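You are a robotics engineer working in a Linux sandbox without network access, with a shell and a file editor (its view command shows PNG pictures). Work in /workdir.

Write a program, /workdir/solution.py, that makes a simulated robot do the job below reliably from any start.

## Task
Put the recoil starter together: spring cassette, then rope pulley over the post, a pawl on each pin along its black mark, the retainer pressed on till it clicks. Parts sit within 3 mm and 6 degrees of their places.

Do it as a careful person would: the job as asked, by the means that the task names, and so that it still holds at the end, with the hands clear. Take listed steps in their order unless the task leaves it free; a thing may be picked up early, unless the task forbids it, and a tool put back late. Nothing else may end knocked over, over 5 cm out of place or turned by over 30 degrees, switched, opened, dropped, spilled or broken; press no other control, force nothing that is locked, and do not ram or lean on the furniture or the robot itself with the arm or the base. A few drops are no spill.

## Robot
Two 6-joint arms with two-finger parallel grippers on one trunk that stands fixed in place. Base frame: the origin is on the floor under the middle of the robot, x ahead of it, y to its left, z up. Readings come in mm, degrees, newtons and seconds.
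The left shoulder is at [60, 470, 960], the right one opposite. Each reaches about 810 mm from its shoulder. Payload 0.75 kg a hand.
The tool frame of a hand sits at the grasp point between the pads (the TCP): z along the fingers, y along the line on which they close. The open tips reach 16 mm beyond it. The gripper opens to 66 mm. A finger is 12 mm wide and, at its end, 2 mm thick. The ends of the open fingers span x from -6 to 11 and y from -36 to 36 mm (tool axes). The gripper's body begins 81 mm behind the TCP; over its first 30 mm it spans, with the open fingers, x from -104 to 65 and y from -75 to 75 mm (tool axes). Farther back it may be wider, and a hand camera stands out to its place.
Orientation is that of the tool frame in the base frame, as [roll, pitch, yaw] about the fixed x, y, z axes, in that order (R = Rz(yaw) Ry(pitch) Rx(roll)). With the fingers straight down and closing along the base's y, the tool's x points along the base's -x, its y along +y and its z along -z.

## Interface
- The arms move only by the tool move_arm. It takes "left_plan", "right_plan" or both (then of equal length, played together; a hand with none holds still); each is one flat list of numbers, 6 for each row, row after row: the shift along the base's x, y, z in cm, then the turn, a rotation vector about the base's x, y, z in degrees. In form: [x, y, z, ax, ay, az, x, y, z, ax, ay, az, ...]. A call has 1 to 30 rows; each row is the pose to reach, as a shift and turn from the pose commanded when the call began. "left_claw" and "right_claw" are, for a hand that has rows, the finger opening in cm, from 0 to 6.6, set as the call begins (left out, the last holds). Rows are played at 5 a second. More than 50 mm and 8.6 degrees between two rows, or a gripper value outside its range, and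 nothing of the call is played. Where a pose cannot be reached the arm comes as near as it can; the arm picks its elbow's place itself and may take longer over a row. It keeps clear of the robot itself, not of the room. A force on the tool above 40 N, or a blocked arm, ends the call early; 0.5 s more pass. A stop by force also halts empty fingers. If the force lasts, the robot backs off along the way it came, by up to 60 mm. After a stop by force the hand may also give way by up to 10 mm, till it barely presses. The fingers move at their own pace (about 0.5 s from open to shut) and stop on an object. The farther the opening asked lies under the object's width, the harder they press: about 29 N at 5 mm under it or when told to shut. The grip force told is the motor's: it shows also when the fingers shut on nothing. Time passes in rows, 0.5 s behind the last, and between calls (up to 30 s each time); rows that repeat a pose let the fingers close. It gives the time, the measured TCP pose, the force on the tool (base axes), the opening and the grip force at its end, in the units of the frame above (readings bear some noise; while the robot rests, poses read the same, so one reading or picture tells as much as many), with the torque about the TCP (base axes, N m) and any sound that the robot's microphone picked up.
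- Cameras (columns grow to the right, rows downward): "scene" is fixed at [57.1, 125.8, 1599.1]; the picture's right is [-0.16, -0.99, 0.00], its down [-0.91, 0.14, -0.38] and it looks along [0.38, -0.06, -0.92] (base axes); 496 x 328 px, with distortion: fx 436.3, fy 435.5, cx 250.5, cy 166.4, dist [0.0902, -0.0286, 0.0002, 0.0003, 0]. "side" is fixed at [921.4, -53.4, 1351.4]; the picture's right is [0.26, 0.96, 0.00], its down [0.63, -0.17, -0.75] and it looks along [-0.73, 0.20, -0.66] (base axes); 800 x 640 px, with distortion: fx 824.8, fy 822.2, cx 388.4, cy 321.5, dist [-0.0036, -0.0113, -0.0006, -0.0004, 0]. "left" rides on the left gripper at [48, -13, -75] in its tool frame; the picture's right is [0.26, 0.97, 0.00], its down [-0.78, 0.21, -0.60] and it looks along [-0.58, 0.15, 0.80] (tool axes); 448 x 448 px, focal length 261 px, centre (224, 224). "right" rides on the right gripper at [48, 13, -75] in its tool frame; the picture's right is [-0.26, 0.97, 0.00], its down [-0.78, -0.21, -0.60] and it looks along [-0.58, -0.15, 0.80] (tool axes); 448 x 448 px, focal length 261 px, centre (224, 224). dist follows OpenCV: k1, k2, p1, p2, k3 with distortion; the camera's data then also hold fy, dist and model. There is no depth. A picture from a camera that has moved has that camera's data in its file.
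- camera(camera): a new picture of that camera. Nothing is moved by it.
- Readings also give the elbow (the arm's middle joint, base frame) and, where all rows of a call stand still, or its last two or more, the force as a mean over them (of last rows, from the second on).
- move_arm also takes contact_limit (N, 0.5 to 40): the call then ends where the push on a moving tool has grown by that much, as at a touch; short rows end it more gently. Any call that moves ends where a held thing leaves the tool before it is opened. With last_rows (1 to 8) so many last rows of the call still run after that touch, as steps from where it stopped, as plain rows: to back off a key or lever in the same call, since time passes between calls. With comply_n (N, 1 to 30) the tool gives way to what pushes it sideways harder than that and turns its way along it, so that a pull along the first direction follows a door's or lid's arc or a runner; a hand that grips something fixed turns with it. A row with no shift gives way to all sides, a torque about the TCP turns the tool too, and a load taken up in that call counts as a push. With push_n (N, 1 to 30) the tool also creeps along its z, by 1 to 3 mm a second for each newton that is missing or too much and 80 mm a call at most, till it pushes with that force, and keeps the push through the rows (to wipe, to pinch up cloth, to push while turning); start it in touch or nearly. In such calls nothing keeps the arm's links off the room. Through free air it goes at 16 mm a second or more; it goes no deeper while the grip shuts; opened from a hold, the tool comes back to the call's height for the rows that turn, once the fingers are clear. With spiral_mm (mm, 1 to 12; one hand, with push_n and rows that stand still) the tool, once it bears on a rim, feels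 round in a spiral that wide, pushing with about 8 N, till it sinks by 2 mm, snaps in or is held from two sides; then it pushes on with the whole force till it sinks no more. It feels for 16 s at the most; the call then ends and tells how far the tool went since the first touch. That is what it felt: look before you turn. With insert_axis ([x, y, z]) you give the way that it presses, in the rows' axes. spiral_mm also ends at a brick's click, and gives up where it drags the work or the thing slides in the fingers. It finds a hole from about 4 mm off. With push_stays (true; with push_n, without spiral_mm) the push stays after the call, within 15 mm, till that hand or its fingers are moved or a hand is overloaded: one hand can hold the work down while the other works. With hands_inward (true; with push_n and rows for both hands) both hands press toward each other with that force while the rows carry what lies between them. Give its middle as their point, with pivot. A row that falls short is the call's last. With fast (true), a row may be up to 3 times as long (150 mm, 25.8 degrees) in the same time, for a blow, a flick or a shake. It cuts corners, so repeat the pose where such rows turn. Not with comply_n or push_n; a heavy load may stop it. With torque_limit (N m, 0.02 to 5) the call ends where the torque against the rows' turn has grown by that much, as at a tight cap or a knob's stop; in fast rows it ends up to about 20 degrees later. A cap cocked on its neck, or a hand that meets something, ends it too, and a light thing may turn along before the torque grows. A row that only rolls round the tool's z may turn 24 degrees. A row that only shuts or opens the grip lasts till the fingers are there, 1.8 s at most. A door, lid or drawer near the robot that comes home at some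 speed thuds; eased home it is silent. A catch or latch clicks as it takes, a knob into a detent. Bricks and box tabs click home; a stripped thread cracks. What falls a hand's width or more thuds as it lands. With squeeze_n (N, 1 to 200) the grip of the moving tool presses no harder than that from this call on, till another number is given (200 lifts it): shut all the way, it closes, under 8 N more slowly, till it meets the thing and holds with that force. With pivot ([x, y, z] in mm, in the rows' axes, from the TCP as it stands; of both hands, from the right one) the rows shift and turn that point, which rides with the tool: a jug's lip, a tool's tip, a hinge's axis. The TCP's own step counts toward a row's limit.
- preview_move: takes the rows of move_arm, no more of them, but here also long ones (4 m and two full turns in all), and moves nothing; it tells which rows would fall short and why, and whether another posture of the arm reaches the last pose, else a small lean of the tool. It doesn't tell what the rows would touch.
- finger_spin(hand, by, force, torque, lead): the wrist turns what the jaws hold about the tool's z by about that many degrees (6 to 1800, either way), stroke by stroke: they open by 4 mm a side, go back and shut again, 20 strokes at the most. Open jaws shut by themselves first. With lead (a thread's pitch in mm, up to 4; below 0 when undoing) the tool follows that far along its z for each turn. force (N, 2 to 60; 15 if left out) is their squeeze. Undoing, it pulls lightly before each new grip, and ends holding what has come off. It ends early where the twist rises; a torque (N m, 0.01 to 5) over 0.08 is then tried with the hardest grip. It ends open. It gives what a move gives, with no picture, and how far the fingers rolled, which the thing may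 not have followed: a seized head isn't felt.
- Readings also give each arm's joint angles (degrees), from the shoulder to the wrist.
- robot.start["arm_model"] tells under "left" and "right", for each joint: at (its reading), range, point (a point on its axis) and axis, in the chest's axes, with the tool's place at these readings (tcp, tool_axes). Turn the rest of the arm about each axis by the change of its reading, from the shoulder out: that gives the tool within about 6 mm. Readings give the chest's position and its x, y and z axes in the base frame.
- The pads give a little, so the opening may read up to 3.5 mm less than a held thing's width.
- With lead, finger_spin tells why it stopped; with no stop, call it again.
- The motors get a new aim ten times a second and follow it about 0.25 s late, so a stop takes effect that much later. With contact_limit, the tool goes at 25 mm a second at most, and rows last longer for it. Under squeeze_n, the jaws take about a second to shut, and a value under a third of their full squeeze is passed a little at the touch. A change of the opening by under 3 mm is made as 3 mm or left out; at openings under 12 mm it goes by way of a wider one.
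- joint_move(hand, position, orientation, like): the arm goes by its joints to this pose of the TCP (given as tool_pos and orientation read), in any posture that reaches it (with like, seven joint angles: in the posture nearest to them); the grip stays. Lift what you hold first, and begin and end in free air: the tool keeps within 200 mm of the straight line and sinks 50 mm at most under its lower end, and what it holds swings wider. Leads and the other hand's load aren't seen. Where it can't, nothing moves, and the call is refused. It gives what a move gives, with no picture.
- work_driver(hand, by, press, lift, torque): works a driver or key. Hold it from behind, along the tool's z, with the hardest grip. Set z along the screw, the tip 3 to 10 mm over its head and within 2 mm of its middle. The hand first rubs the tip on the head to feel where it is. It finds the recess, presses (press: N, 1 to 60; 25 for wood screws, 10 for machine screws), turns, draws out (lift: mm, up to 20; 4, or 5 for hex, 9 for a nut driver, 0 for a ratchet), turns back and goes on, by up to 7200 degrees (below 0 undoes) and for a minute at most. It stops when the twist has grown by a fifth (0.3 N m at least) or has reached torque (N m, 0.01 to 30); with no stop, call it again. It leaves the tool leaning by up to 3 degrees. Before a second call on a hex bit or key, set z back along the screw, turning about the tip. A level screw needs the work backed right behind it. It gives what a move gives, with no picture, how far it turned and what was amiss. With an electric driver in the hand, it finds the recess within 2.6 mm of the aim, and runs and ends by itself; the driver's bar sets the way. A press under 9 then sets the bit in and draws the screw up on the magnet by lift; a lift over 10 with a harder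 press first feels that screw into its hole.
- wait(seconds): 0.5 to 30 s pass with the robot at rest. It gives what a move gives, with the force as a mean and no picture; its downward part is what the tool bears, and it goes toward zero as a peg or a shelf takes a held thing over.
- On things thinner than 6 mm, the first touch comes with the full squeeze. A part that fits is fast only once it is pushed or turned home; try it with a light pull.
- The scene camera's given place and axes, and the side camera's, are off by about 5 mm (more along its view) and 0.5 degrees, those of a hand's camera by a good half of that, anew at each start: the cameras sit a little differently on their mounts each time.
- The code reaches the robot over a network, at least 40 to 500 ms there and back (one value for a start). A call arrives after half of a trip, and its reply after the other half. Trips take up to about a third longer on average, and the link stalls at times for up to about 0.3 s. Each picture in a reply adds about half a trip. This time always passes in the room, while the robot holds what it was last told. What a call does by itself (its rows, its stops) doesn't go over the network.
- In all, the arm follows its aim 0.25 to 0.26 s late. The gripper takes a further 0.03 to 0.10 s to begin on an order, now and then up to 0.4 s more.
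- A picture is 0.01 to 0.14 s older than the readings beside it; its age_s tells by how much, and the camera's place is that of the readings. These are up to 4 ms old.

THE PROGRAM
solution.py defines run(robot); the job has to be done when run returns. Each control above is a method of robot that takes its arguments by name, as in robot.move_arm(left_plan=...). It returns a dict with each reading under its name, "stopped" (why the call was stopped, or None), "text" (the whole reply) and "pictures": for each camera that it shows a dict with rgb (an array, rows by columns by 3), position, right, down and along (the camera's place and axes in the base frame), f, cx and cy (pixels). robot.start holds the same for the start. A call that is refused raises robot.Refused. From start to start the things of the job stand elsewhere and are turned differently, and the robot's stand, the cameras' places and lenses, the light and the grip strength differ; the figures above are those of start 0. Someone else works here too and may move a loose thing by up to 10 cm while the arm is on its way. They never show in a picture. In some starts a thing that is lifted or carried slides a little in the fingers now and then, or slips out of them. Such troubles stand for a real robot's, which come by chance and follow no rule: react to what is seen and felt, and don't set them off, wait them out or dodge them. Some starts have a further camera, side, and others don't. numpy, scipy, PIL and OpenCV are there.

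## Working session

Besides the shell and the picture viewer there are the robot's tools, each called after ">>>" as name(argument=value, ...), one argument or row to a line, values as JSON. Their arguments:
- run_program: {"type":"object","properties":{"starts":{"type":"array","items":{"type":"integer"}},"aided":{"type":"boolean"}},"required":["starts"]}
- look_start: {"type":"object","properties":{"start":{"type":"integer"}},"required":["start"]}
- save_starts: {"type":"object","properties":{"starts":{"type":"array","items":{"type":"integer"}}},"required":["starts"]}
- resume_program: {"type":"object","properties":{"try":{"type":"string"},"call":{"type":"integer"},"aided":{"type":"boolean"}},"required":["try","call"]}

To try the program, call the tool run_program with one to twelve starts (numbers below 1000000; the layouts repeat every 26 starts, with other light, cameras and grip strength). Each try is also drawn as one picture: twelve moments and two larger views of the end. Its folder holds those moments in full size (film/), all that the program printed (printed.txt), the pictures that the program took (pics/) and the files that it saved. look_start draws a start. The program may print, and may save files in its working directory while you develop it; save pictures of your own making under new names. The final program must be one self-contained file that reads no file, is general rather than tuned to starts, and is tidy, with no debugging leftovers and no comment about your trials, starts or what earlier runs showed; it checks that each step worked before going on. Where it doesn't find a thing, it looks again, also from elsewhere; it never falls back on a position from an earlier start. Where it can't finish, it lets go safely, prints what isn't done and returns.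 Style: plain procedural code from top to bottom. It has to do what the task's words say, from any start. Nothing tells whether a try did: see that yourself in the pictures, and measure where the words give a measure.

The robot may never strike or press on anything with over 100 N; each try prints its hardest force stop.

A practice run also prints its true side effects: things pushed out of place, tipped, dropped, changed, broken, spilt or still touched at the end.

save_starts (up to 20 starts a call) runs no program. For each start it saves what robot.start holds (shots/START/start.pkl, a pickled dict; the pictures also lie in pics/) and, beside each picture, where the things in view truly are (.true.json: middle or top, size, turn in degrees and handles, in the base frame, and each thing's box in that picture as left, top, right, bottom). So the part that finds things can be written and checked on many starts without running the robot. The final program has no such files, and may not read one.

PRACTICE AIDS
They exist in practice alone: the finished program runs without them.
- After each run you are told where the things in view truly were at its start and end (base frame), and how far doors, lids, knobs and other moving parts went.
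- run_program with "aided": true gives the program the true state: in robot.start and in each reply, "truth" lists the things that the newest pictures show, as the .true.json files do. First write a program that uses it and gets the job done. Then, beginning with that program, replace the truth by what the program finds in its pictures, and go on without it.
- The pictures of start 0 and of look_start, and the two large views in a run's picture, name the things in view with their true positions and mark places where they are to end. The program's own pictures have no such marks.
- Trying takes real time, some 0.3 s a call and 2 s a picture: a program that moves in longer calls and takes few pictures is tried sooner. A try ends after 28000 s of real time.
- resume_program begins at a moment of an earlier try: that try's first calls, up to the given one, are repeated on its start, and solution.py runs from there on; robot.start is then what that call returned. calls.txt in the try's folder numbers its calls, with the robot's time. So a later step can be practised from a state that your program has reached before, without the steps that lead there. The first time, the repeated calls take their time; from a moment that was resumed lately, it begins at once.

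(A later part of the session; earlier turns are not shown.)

>>> run_program(
  starts=[26,27,28,29,30,31,32,33,34,35,36,37],
  aided=true,
)

```text
start 26: the program ran to its end; ended at 44 s after 15 calls; force stops 0; side effects: none; picture: runs/010_start26/film.png
truly, at the start (base frame, mm): starter housing middle [396.0, 106.0, 729.0], turned -44.0 degrees; spring cassette middle [209.0, 95.0, 707.0], turned 83.0 degrees; rope pulley middle [334.0, -50.0, 718.0], turned -137.0 degrees; starter pawl middle [357.0, 202.0, 706.0], turned 88.0 degrees; starter pawl middle [516.0, 18.0, 706.0], turned -47.0 degrees; retainer middle [391.0, 256.0, 709.0], turned 139.0 degrees; fuel bottle cap middle [389.0, 389.0, 886.0], turned -45.0 degrees; fuel bottle middle [389.0, 389.0, 797.0], turned -45.0 degrees; funnel middle [502.0, 304.0, 752.0], turned -45.0 degrees; hose clips carton middle [580.0, 148.0, 737.0], turned -31.0 degrees; measuring jug middle [742.0, 361.0, 774.0], turned 55.0 degrees
truly, at the end (base frame, mm): starter housing middle [396.0, 106.0, 729.0], turned -44.0 degrees; spring cassette middle [209.0, 95.0, 707.0], turned 83.0 degrees; rope pulley middle [334.0, -50.0, 718.0], turned -137.0 degrees; starter pawl middle [357.0, 202.0, 706.0], turned 88.0 degrees; starter pawl middle [516.0, 18.0, 706.0], turned -47.0 degrees; retainer middle [391.0, 256.0, 709.0], turned 139.0 degrees; fuel bottle cap middle [389.0, 389.0, 886.0], turned -45.0 degrees; fuel bottle middle [389.0, 389.0, 797.0], turned -45.0 degrees; index card middle [389.0, 672.0, 703.0], turned -39.0 degrees; parts scale middle [580.0, 594.0, 711.0], turned -45.0 degrees

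start 27: the program ran to its end; ended at 43 s after 14 calls; force stops 0; side effects: none; picture: runs/010_start27/film.png
truly, at the start (base frame, mm): starter housing middle [491.0, -20.0, 729.0], turned -82.0 degrees; spring cassette middle [531.0, 141.0, 707.0], turned 132.0 degrees; rope pulley middle [427.0, 139.0, 718.0], turned 180.0 degrees; starter pawl middle [506.0, -179.0, 706.0], turned 163.0 degrees; starter pawl middle [326.0, -109.0, 706.0], turned -139.0 degrees; retainer middle [427.0, -149.0, 709.0], turned 8.0 degrees; hose clips carton middle [665.0, -155.0, 737.0], turned -76.0 degrees; fuel bottle cap middle [700.0, 150.0, 886.0], turned -90.0 degrees; fuel bottle middle [700.0, 150.0, 797.0], turned -90.0 degrees
truly, at the end (base frame, mm): starter housing middle [491.0, -20.0, 729.0], turned -82.0 degrees; spring cassette middle [531.0, 141.0, 707.0], turned 132.0 degrees; rope pulley middle [427.0, 139.0, 718.0], turned 180.0 degrees; starter pawl middle [506.0, -179.0, 706.0], turned 163.0 degrees; starter pawl middle [326.0, -109.0, 706.0], turned -139.0 degrees; retainer middle [427.0, -149.0, 709.0], turned 8.0 degrees

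start 28: the program ran to its end; ended at 51 s after 15 calls; force stops 0; side effects: none; picture: runs/010_start28/film.png
truly, at the start (base frame, mm): starter housing middle [426.0, 84.0, 729.0], turned 118.0 degrees; spring cassette middle [486.0, 290.0, 707.0], turned 56.0 degrees; rope pulley middle [569.0, 209.0, 718.0], turned 179.0 degrees; starter pawl middle [584.0, 36.0, 706.0], turned 159.0 degrees; starter pawl middle [506.0, -34.0, 706.0], turned -57.0 degrees; retainer middle [520.0, -108.0, 709.0], turned 59.0 degrees; fuel bottle cap middle [530.0, 389.0, 886.0], turned -45.0 degrees; fuel bottle middle [530.0, 389.0, 797.0], turned -45.0 degrees; funnel middle [643.0, 304.0, 752.0], turned -45.0 degrees
truly, at the end (base frame, mm): starter housing middle [426.0, 84.0, 729.0], turned 118.0 degrees; spring cassette middle [486.0, 290.0, 707.0], turned 56.0 degrees; rope pulley middle [569.0, 209.0, 718.0], turned 179.0 degrees; starter pawl middle [584.0, 36.0, 706.0], turned 159.0 degrees; starter pawl middle [506.0, -34.0, 706.0], turned -57.0 degrees; retainer middle [520.0, -108.0, 709.0], turned 59.0 degrees; fuel bottle cap middle [530.0, 389.0, 886.0], turned -45.0 degrees; fuel bottle middle [530.0, 389.0, 797.0], turned -45.0 degrees; index card middle [530.0, 672.0, 703.0], turned -39.0 degrees; ink pad middle [452.0, 834.0, 710.0], turned -45.0 degrees

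start 29: the program ran to its end; ended at 44 s after 15 calls; force stops 0; side effects: none; picture: runs/010_start29/film.png
truly, at the start (base frame, mm): starter housing middle [398.0, -92.0, 729.0], turned -175.0 degrees; spring cassette middle [462.0, 54.0, 707.0], turned -126.0 degrees; rope pulley middle [258.0, 35.0, 718.0], turned -117.0 degrees; starter pawl middle [407.0, 137.0, 706.0], turned 22.0 degrees; starter pawl middle [377.0, 78.0, 706.0], turned -24.0 degrees; retainer middle [434.0, -233.0, 709.0], turned 90.0 degrees; fuel bottle cap middle [600.0, 150.0, 886.0], turned -90.0 degrees; fuel bottle middle [600.0, 150.0, 797.0], turned -90.0 degrees; hose clips carton middle [565.0, -155.0, 737.0], turned -76.0 degrees; funnel middle [620.0, 10.0, 752.0], turned -90.0 degrees
truly, at the end (base frame, mm): starter housing middle [398.0, -92.0, 729.0], turned -175.0 degrees; spring cassette middle [462.0, 54.0, 707.0], turned -126.0 degrees; rope pulley middle [258.0, 35.0, 718.0], turned -117.0 degrees; starter pawl middle [407.0, 137.0, 706.0], turned 22.0 degrees; starter pawl middle [377.0, 78.0, 706.0], turned -24.0 degrees; retainer middle [434.0, -233.0, 709.0], turned 90.0 degrees

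start 30: the program ran to its end; ended at 44 s after 15 calls; force stops 0; side effects: none; picture: runs/010_start30/film.png
truly, at the start (base frame, mm): starter housing middle [439.0, -97.0, 729.0], turned -91.0 degrees; spring cassette middle [532.0, 53.0, 707.0], turned 2.0 degrees; rope pulley middle [367.0, 78.0, 718.0], turned -40.0 degrees; starter pawl middle [320.0, -189.0, 706.0], turned 157.0 degrees; starter pawl middle [300.0, -88.0, 706.0], turned 152.0 degrees; retainer middle [391.0, -244.0, 709.0], turned 112.0 degrees; fuel bottle cap middle [650.0, 100.0, 886.0], turned -90.0 degrees; hose clips carton middle [615.0, -205.0, 737.0], turned -76.0 degrees; fuel bottle middle [650.0, 100.0, 797.0], turned -90.0 degrees; funnel middle [670.0, -40.0, 752.0], turned -90.0 degrees
truly, at the end (base frame, mm): starter housing middle [439.0, -97.0, 729.0], turned -91.0 degrees; spring cassette middle [532.0, 53.0, 707.0], turned 2.0 degrees; rope pulley middle [367.0, 78.0, 718.0], turned -40.0 degrees; starter pawl middle [320.0, -189.0, 706.0], turned 157.0 degrees; starter pawl middle [300.0, -88.0, 706.0], turned 152.0 degrees; retainer middle [391.0, -244.0, 709.0], turned 112.0 degrees

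start 31: the program ran to its end; ended at 45 s after 15 calls; force stops 0; side effects: none; picture: runs/010_start31/film.png
truly, at the start (base frame, mm): starter housing middle [526.0, 116.0, 729.0], turned -45.0 degrees; spring cassette middle [420.0, 298.0, 707.0], turned 142.0 degrees; rope pulley middle [344.0, 173.0, 718.0], turned 14.0 degrees; starter pawl middle [558.0, -26.0, 706.0], turned -112.0 degrees; starter pawl middle [555.0, -90.0, 706.0], turned 68.0 degrees; retainer middle [410.0, 56.0, 709.0], turned 114.0 degrees; fuel bottle cap middle [530.0, 389.0, 886.0], turned -45.0 degrees; fuel bottle middle [530.0, 389.0, 797.0], turned -45.0 degrees; funnel middle [643.0, 304.0, 752.0], turned -45.0 degrees; parts scale tare button middle [699.0, 494.0, 721.0], slid to -0.0 (shut 0.0, open 2.0); hose clips carton middle [721.0, 148.0, 737.0], turned -31.0 degrees; index card middle [530.0, 672.0, 703.0], turned -39.0 degrees
truly, at the end (base frame, mm): starter housing middle [526.0, 116.0, 729.0], turned -45.0 degrees; spring cassette middle [420.0, 298.0, 707.0], turned 142.0 degrees; rope pulley middle [344.0, 173.0, 718.0], turned 14.0 degrees; starter pawl middle [558.0, -26.0, 706.0], turned -112.0 degrees; starter pawl middle [555.0, -90.0, 706.0], turned 68.0 degrees; retainer middle [410.0, 56.0, 709.0], turned 114.0 degrees; fuel bottle cap middle [530.0, 389.0, 886.0], turned -45.0 degrees; fuel bottle middle [530.0, 389.0, 797.0], turned -45.0 degrees; index card middle [530.0, 672.0, 703.0], turned -39.0 degrees; ink pad middle [452.0, 834.0, 710.0], turned -45.0 degrees
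truly, parts that move: parts scale tare button slides from 0 (shut) to 2 (open) mm: -0 at the start, -0 to -0 on the way, -0 at the end

start 32: the program ran to its end; ended at 45 s after 15 calls; force stops 0; side effects: none; picture: runs/010_start32/film.png
truly, at the start (base frame, mm): starter housing middle [443.0, -69.0, 729.0], turned -101.0 degrees; spring cassette middle [474.0, 106.0, 707.0], turned 168.0 degrees; rope pulley middle [372.0, 96.0, 718.0], turned -157.0 degrees; starter pawl middle [571.0, 73.0, 706.0], turned 45.0 degrees; starter pawl middle [444.0, -179.0, 706.0], turned 160.0 degrees; retainer middle [574.0, -63.0, 709.0], turned 73.0 degrees; fuel bottle cap middle [650.0, 100.0, 886.0], turned -90.0 degrees; hose clips carton middle [615.0, -205.0, 737.0], turned -76.0 degrees; fuel bottle middle [650.0, 100.0, 797.0], turned -90.0 degrees; funnel middle [670.0, -40.0, 752.0], turned -90.0 degrees
truly, at the end (base frame, mm): starter housing middle [443.0, -69.0, 729.0], turned -101.0 degrees; spring cassette middle [474.0, 106.0, 707.0], turned 168.0 degrees; rope pulley middle [372.0, 96.0, 718.0], turned -157.0 degrees; starter pawl middle [571.0, 73.0, 706.0], turned 45.0 degrees; starter pawl middle [444.0, -179.0, 706.0], turned 160.0 degrees; retainer middle [574.0, -63.0, 709.0], turned 73.0 degrees

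start 33: the program ran to its end; ended at 42 s after 14 calls; force stops 0; side effects: none; picture: runs/010_start33/film.png
truly, at the start (base frame, mm): starter housing middle [505.0, -8.0, 729.0], turned 44.0 degrees; spring cassette middle [614.0, -144.0, 707.0], turned 24.0 degrees; rope pulley middle [330.0, 49.0, 718.0], turned -58.0 degrees; starter pawl middle [499.0, -222.0, 706.0], turned -110.0 degrees; starter pawl middle [511.0, 136.0, 706.0], turned 112.0 degrees; retainer middle [445.0, -142.0, 709.0], turned -61.0 degrees; fuel bottle cap middle [530.0, 247.0, 886.0], turned -45.0 degrees; fuel bottle middle [530.0, 247.0, 797.0], turned -45.0 degrees; funnel middle [643.0, 163.0, 752.0], turned -45.0 degrees; index card middle [530.0, 530.0, 703.0], turned -39.0 degrees; parts scale tare button middle [699.0, 353.0, 721.0], slid to -0.0 (shut 0.0, open 2.0)
truly, at the end (base frame, mm): starter housing middle [505.0, -8.0, 729.0], turned 44.0 degrees; spring cassette middle [614.0, -144.0, 707.0], turned 24.0 degrees; rope pulley middle [330.0, 49.0, 718.0], turned -58.0 degrees; starter pawl middle [499.0, -222.0, 706.0], turned -110.0 degrees; starter pawl middle [511.0, 136.0, 706.0], turned 112.0 degrees; retainer middle [445.0, -142.0, 709.0], turned -61.0 degrees; ink pad middle [452.0, 693.0, 710.0], turned -45.0 degrees; rubber stamp middle [325.0, 764.0, 741.0], turned -35.0 degrees; index card middle [530.0, 530.0, 703.0], turned -39.0 degrees; fuel bottle cap middle [530.0, 247.0, 886.0], turned -45.0 degrees
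truly, parts that move: parts scale tare button slides from 0 (shut) to 2 (open) mm: -0 at the start, -0 to -0 on the way, -0 at the end

start 34: the program ran to its end; ended at 43 s after 14 calls; force stops 0; side effects: none; picture: runs/010_start34/film.png
truly, at the start (base frame, mm): starter housing middle [420.0, 80.0, 729.0], turned -45.0 degrees; spring cassette middle [319.0, 222.0, 707.0], turned 138.0 degrees; rope pulley middle [256.0, 108.0, 718.0], turned 166.0 degrees; starter pawl middle [367.0, -131.0, 706.0], turned -119.0 degrees; starter pawl middle [483.0, -16.0, 706.0], turned 69.0 degrees; retainer middle [308.0, 14.0, 709.0], turned -86.0 degrees; fuel bottle cap middle [424.0, 354.0, 886.0], turned -45.0 degrees; fuel bottle middle [424.0, 354.0, 797.0], turned -45.0 degrees; funnel middle [537.0, 269.0, 752.0], turned -45.0 degrees; hose clips carton middle [615.0, 113.0, 737.0], turned -31.0 degrees; parts scale tare button middle [593.0, 459.0, 721.0], slid to -0.0 (shut 0.0, open 2.0)
truly, at the end (base frame, mm): starter housing middle [420.0, 80.0, 729.0], turned -45.0 degrees; spring cassette middle [319.0, 222.0, 707.0], turned 138.0 degrees; rope pulley middle [256.0, 108.0, 718.0], turned 166.0 degrees; starter pawl middle [367.0, -131.0, 706.0], turned -119.0 degrees; starter pawl middle [483.0, -16.0, 706.0], turned 69.0 degrees; retainer middle [308.0, 14.0, 709.0], turned -86.0 degrees; fuel bottle cap middle [424.0, 354.0, 886.0], turned -45.0 degrees; fuel bottle middle [424.0, 354.0, 797.0], turned -45.0 degrees; index card middle [424.0, 636.0, 703.0], turned -39.0 degrees; ink pad middle [346.0, 799.0, 710.0], turned -45.0 degrees; parts scale tare button middle [593.0, 459.0, 721.0], slid to -0.0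 (shut 0.0, open 2.0); parts scale middle [615.0, 559.0, 711.0], turned -45.0 degrees
truly, parts that move: parts scale tare button slides from 0 (shut) to 2 (open) mm: -0 at the start, -0 to -0 on the way, -0 at the end

start 35: the program crashed; ended at 6 s after 1 calls; force stops 0; side effects: none; picture: runs/010_start35/film.png
truly, at the start (base frame, mm): starter housing middle [485.0, 149.0, 729.0], turned -47.0 degrees; spring cassette middle [454.0, 307.0, 707.0], turned -83.0 degrees; rope pulley middle [351.0, 224.0, 718.0], turned -19.0 degrees; starter pawl middle [370.0, 95.0, 706.0], turned -168.0 degrees; starter pawl middle [563.0, -19.0, 706.0], turned -112.0 degrees; retainer middle [336.0, 358.0, 709.0], turned 96.0 degrees; fuel bottle cap middle [495.0, 424.0, 886.0], turned -45.0 degrees; fuel bottle middle [495.0, 424.0, 797.0], turned -45.0 degrees; funnel middle [608.0, 339.0, 752.0], turned -45.0 degrees; hose clips carton middle [686.0, 184.0, 737.0], turned -31.0 degrees
truly, at the end (base frame, mm): starter housing middle [485.0, 149.0, 729.0], turned -47.0 degrees; spring cassette middle [454.0, 307.0, 707.0], turned -83.0 degrees; rope pulley middle [351.0, 224.0, 718.0], turned -19.0 degrees; starter pawl middle [370.0, 95.0, 706.0], turned -168.0 degrees; starter pawl middle [563.0, -19.0, 706.0], turned -112.0 degrees; retainer middle [336.0, 358.0, 709.0], turned 96.0 degrees; fuel bottle cap middle [495.0, 424.0, 886.0], turned -45.0 degrees; fuel bottle middle [495.0, 424.0, 797.0], turned -45.0 degrees; index card middle [495.0, 707.0, 703.0], turned -39.0 degrees
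Traceback (most recent call last):
  File "solution.py", line 672, in run
    for arm in world.arms: park(world,arm)
                           ~~~~^^^^^^^^^^^
  File "solution.py", line 583, in park
    travel(world, arm, pose((380, out * 580, 1080), 0, 180))
    ~~~~~~^^^^^^^^^^^^^^^^^^^^^^^^^^^^^^^^^^^^^^^^^^^^^^^^^^
  File "solution.py", line 575, in travel
    raise Failure(f"no free way for the {arm.side} arm")
<run_path>.Failure: no free way for the right arm

start 36: the program ran to its end; ended at 46 s after 14 calls; force stops 0; side effects: none; picture: runs/010_start36/film.png
truly, at the start (base frame, mm): starter housing middle [298.0, -79.0, 729.0], turned -142.0 degrees; spring cassette middle [437.0, 88.0, 707.0], turned 24.0 degrees; rope pulley middle [299.0, 122.0, 718.0], turned -94.0 degrees; starter pawl middle [525.0, 122.0, 706.0], turned 49.0 degrees; starter pawl middle [443.0, 17.0, 706.0], turned 31.0 degrees; retainer middle [441.0, -186.0, 709.0], turned 103.0 degrees; fuel bottle cap middle [600.0, 150.0, 886.0], turned -90.0 degrees; fuel bottle middle [600.0, 150.0, 797.0], turned -90.0 degrees; hose clips carton middle [565.0, -155.0, 737.0], turned -76.0 degrees; funnel middle [620.0, 10.0, 752.0], turned -90.0 degrees
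truly, at the end (base frame, mm): starter housing middle [298.0, -79.0, 729.0], turned -142.0 degrees; spring cassette middle [437.0, 88.0, 707.0], turned 24.0 degrees; rope pulley middle [299.0, 122.0, 718.0], turned -94.0 degrees; starter pawl middle [525.0, 122.0, 706.0], turned 49.0 degrees; starter pawl middle [443.0, 17.0, 706.0], turned 31.0 degrees; retainer middle [441.0, -186.0, 709.0], turned 103.0 degrees

start 37: the program ran to its end; ended at 44 s after 14 calls; force stops 0; side effects: none; picture: runs/010_start37/film.png
truly, at the start (base frame, mm): starter housing middle [331.0, 30.0, 729.0], turned 48.0 degrees; spring cassette middle [342.0, 250.0, 707.0], turned -158.0 degrees; rope pulley middle [395.0, 158.0, 718.0], turned 46.0 degrees; starter pawl middle [454.0, -43.0, 706.0], turned 164.0 degrees; starter pawl middle [411.0, -99.0, 706.0], turned -21.0 degrees; retainer middle [507.0, 65.0, 709.0], turned 29.0 degrees; fuel bottle cap middle [389.0, 389.0, 886.0], turned -45.0 degrees; fuel bottle middle [389.0, 389.0, 797.0], turned -45.0 degrees; funnel middle [502.0, 304.0, 752.0], turned -45.0 degrees; hose clips carton middle [580.0, 149.0, 737.0], turned -31.0 degrees
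truly, at the end (base frame, mm): starter housing middle [331.0, 30.0, 729.0], turned 48.0 degrees; spring cassette middle [342.0, 250.0, 707.0], turned -158.0 degrees; rope pulley middle [395.0, 158.0, 718.0], turned 46.0 degrees; starter pawl middle [454.0, -43.0, 706.0], turned 164.0 degrees; starter pawl middle [411.0, -99.0, 706.0], turned -21.0 degrees; retainer middle [507.0, 65.0, 709.0], turned 29.0 degrees; fuel bottle cap middle [389.0, 389.0, 886.0], turned -45.0 degrees; fuel bottle middle [389.0, 389.0, 797.0], turned -45.0 degrees; index card middle [389.0, 672.0, 703.0], turned -39.0 degrees
```

```bash
cd /workdir/src && ls -la . .. && cat a_geo.py b_move.py
```

```text
.:
total 64
drwxr-xr-x 2 agent agent  4096 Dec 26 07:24 .
drwxr-xr-x 7 agent agent  4096 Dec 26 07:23 ..
-rw-r--r-- 1 agent agent  3767 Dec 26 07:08 a_geo.py
-rw-r--r-- 1 agent agent  5451 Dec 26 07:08 b_move.py
-rw-r--r-- 1 agent agent 13709 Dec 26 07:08 c_see.py
-rw-r--r-- 1 agent agent  8377 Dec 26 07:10 e_plan.py
-rw-r--r-- 1 agent agent  7991 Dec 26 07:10 x_exp1.py
-rw-r--r-- 1 agent agent  1075 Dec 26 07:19 x_exp2.py
-rw-r--r-- 1 agent agent   723 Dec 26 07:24 x_exp3.py

..:
total 196
drwxr-xr-x  7 agent agent  4096 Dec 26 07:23 .
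drwxr-xr-x 22 root  root   4096 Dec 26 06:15 ..
-rw-r--r--  1 agent agent  3676 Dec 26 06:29 base_dev.py
-rw-r--r--  1 agent agent  1579 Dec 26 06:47 calib1.py
-rw-r--r--  1 agent agent  2885 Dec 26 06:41 calib2.py
-rw-r--r--  1 agent agent  1817 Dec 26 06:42 calib3.py
-rw-r--r--  1 agent agent  4000 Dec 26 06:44 calib4.py
-rw-r--r--  1 agent agent  4004 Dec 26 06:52 calib5.py
-rw-r--r--  1 agent agent  1039 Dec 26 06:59 calib6.py
-rw-r--r--  1 agent agent  1524 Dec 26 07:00 calib7.py
-rw-r--r--  1 agent agent  1674 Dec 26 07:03 col_dev.py
-rw-r--r--  1 agent agent 16050 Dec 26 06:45 errs.pkl
-rw-r--r--  1 agent agent  1119 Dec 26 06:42 h.txt
-rw-r--r--  1 agent agent   340 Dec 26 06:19 lib_dev.py
-rw-r--r--  1 agent agent   729 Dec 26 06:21 mont.py
-rw-r--r--  1 agent agent 15129 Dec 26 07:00 obs6.pkl
drwxr-xr-x  2 agent agent  4096 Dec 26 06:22 pics
-rw-r--r--  1 agent agent  1034 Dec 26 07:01 plan_dev.py
drwxr-xr-x 21 agent agent  4096 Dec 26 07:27 runs
drwxr-xr-x 28 agent agent  4096 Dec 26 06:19 shots
-rw-r--r--  1 agent agent 32027 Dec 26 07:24 solution.py
drwxr-xr-x  2 agent agent  4096 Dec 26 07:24 src
drwxr-xr-x  3 agent agent  4096 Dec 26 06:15 start0
-rw-r--r--  1 agent agent 23082 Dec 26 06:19 summary.txt
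-rw-r--r--  1 agent agent  1287 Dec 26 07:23 t_mask.py
-rw-r--r--  1 agent agent  1037 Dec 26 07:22 t_mount.py
-rw-r--r--  1 agent agent   293 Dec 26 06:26 viewlog.py
-rw-r--r--  1 agent agent  9557 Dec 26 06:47 vis_dev.py
-rw-r--r--  1 agent agent   419 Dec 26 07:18 vlog.py
"""Assemble a recoil starter: spring cassette, rope pulley, two pawls, retainer.

Poses are 4x4 matrices in the base frame, lengths are in mm, angles in degrees.
A part's frame stands on its underside, on the axis of its hole.
"""
from itertools import product
from types import SimpleNamespace

import cv2
import numpy as np
from numpy.linalg import inv, norm
from scipy.optimize import least_squares
from scipy.spatial.transform import Rotation

# ------------------------------------------------------------------ the robot

SHOULDER = {"left": np.array([60.0, 470, 960]), "right": np.array([60.0, -470, 960])}
UPPER_ARM, FOREARM, HAND = (59.55, 0, 300), 300.0, 199.7
JOINT_LOW = np.array([-165, -95, 27, -70, 18, -165])
JOINT_HIGH = np.array([165, 66, 165, 70, 120, 165])
FRICTION = np.array([0.30, 0.70, 0.35, 0.20, 0.12, 0.18])   # a moving joint trails by this
FINGERTIP = np.array([3.3, 0, 16.3])                        # between the tips, tool frame
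WIDE_OPEN = 66.0


class Failure(Exception):
    """A step has not worked."""


# ------------------------------------------------------------------ geometry

def pose(xyz=(0, 0, 0), yaw=0.0, pitch=0.0):
    """A shift, then a turn about z, then a turn about the new y."""
    a, b = np.radians(yaw), np.radians(pitch)
    ca, sa, cb, sb = np.cos(a), np.sin(a), np.cos(b), np.sin(b)
    return np.array([[ca * cb, -sa, ca * sb, xyz[0]],
                     [sa * cb, ca, sa * sb, xyz[1]],
                     [-sb, 0, cb, xyz[2]],
                     [0, 0, 0, 1]])


def rigid(rotation, position):
    result = np.eye(4)
    result[:3, :3], result[:3, 3] = rotation, position
    return result


def from_vector(vector):
    """The pose of six numbers: a shift and a rotation vector."""
    return rigid(Rotation.from_rotvec(vector[3:], degrees=True).as_matrix(), vector[:3])


def to_vector(frame):
    return np.r_[frame[:3, 3], Rotation.from_matrix(frame[:3, :3]).as_rotvec(degrees=True)]


def carry_points(frame, points):
    return np.asarray(points) @ frame[:3, :3].T + frame[:3, 3]


def raised(frame, height):
    return pose((0, 0, height)) @ frame


def wrap(angle):
    return (angle + 180) % 360 - 180


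def bearing(vector):
    return np.degrees(np.arctan2(vector[1], vector[0]))


def heading(angle):
    return np.stack([np.cos(np.radians(angle)), np.sin(np.radians(angle))], -1)


def yaw_of(frame):
    return bearing(frame[:, 0])


def lean_of(frame):
    return np.degrees(np.arccos(np.clip(frame[2, 2], -1, 1)))


def level(frame):
    return pose(frame[:3, 3], yaw_of(frame))


def apart(first, second):
    """Distance of two frames, seen from above."""
    return norm(first[:2, 3] - second[:2, 3])


def forward(side, q):
    """Tool pose for waist, shoulder, elbow, forearm roll, wrist pitch and wrist roll."""
    return (pose(SHOULDER[side], q[0], q[1]) @ pose(UPPER_ARM, 0, q[2])
            @ pose((0, 0, FOREARM), q[3], q[4]) @ pose((0, 0, HAND), q[5]))


def backward(side, tool):
    """Joint angles for a tool pose; beyond reach the elbow comes out straight."""
    wrist = tool[:3, 3] - HAND * tool[:3, 2] - SHOULDER[side]
    upper, crank = norm(UPPER_ARM), np.arctan2(UPPER_ARM[0], UPPER_ARM[2])
    cosine = (wrist @ wrist - upper ** 2 - FOREARM ** 2) / (2 * upper * FOREARM)
    bend = np.arccos(np.clip(cosine, -1, 1))
    lift = (np.arctan2(norm(wrist[:2]), wrist[2]) - crank
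            - np.arctan2(FOREARM * np.sin(bend), upper + FOREARM * np.cos(bend)))
    waist, shoulder, elbow = bearing(wrist), np.degrees(lift), np.degrees(bend + crank)
    rest = pose(yaw=waist, pitch=shoulder + elbow)[:3, :3].T @ tool[:3, :3]
    return np.array([waist, shoulder, elbow, bearing(rest[:, 2]), lean_of(rest),
                     bearing((-rest[2, 0], rest[2, 1]))])


# ------------------------------------------------------------------ moving an arm

def new_arm(robot, side):
    """An arm's state. offsets: true minus read joint angles; sag: commanded minus read."""
    arm = SimpleNamespace(robot=robot, side=side, offsets=np.zeros(6), sag=np.zeros(6),
                          mount=None, views=[], table=BENCH_HEIGHT, parked=False, grasp=None)
    take_reading(arm, robot.start)
    arm.command = forward(side, arm.joints)
    return arm


def take_reading(arm, reply):
    turn = Rotation.from_euler("xyz", reply[arm.side + "_orientation"], degrees=True)
    arm.joints = backward(arm.side, rigid(turn.as_matrix(), reply[arm.side + "_tool_pos"]))
    arm.opening = reply[arm.side + "_gripper_width"]
    arm.reply = reply


def tool_of(arm):
    """Where the tool truly is."""
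    return forward(arm.side, arm.joints + arm.offsets)


def joints_for(arm, tool):
    """What the joints read when the tool truly has this pose."""
    return backward(arm.side, tool) - arm.offsets


def send(arm, commands, **options):
    """Play commanded poses, in calls of at most 30 rows."""
    for first in range(0, len(commands), 30):
        rows, batch = [], commands[first:first + 30]
        for command in batch:
            turn = Rotation.from_matrix(command[:3, :3] @ arm.command[:3, :3].T)
            rows += [*(command[:3, 3] - arm.command[:3, 3]) / 10, *turn.as_rotvec(degrees=True)]
        reply = arm.robot.move_arm(**{arm.side + "_plan": [float(v) for v in rows]}, **options)
        take_reading(arm, reply)
        arm.command = batch[-1]
        if reply["stopped"]:
            arm.command = forward(arm.side, arm.joints + arm.sag)
            raise Failure(f"the {arm.side} arm was stopped: {reply['stopped']}")


def follow(arm, path, free=True):
    """Run through joint angles, leading each joint by its friction and its sag."""
    start = last = arm.joints
    way, commands = np.zeros(6), [arm.command]
    for q in path:
        moving = np.abs(q - last) > 0.04
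        way, last = np.where(moving, np.sign(q - last), way), np.where(moving, q, last)
        command = forward(arm.side, q + arm.sag + way * FRICTION)
        change = to_vector(inv(commands[-1]) @ command)
        rows = int(max(norm(change[:3]) / 45, norm(change[3:]) / 8)) + 1
        commands += [commands[-1] @ from_vector(change * (k + 1) / rows) for k in range(rows)]
    send(arm, commands[1:])
    if free:
        trail = backward(arm.side, arm.command) - arm.joints
        arm.sag = np.where(way != 0, trail - way * FRICTION, arm.sag)


def line(side, start, goal, step=30.0):
    """Tool poses from start to goal. The wrist goes straight and the hand turns the way
    that its roll joint allows; the steps are short at both ends."""
    ends = []
    for tool in (start, goal):
        wrist = tool[:3, 3] - HAND * tool[:3, 2]
        angles = Rotation.from_matrix(tool[:3, :3] * [-1, 1, -1]).as_euler("ZYX", degrees=True)
        waist = bearing(wrist - SHOULDER[side])
        ends.append(np.r_[wrist[:2], tool[2, 3], waist + wrap(angles[0] - waist), angles[1:]])
    change = ends[1] - ends[0]
    count = int(1.5 * max(norm(change[:3]), 5 * norm(change[3:])) / step) + 2
    shares = (1 - np.cos(np.pi * np.arange(1, count + 1) / count)) / 2
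    states = ends[0] + np.outer(shares, change)
    turns = Rotation.from_euler("ZYX", states[:, 3:], degrees=True).as_matrix() * [-1, 1, -1]
    return [rigid(turn, (*(state[:2] + HAND * turn[:2, 2]), state[2]))
            for state, turn in zip(states, turns)]


def move(arm, *goals, step=30.0, free=True):
    """Go through true tool poses in straight lines."""
    stops = [tool_of(arm), *goals]
    tools = [tool for a, b in zip(stops, stops[1:]) for tool in line(arm.side, a, b, step)]
    follow(arm, [joints_for(arm, tool) for tool in tools], free)


def set_opening(arm, opening, **options):
    send(arm, [arm.command] * 3, **{arm.side + "_claw": float(opening) / 10}, **options)


def miss(arm, q, goal, point):
    """By how much a point of the tool and the tool's turn miss the goal at these joints."""
    tool = forward(arm.side, q + arm.offsets)
    turn = Rotation.from_matrix(goal[:3, :3] @ tool[:3, :3].T).as_rotvec(degrees=True)
    return np.r_[carry_points(goal, point) - carry_points(tool, point), turn]


def settle(arm, goal, point=FINGERTIP, across=1.0, upright=1.5, rounds=12):
    """Bring a point of the tool to its goal, within the given errors across and upright.
    Joints move in jerks, so each round uses only those that are worth moving."""
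    scale = np.array([across, across, upright, 1.2, 1.2, 1.5])
    for _ in range(rounds):
        error = miss(arm, arm.joints, goal, point) / scale
        if norm(error[:2]) < 1 and np.abs(error[2:]).max() < 1:
            return True
        effect = np.array([error - miss(arm, arm.joints + unit, goal, point) / scale
                           for unit in np.eye(6)]).T
        options = []
        for used in map(np.array, product((False, True), repeat=6)):
            if used.any():
                change = np.zeros(6)
                change[used] = np.linalg.lstsq(effect[:, used], error, rcond=None)[0]
                scatter = effect * used * [0.1, 0.1, 0.1, 0.05, 0.05, 0.05]
                options.append((norm(error - effect @ change) ** 2 + norm(scatter) ** 2, change))
        follow(arm, [arm.joints + min(options, key=lambda option: option[0])[1]])
    return False
```

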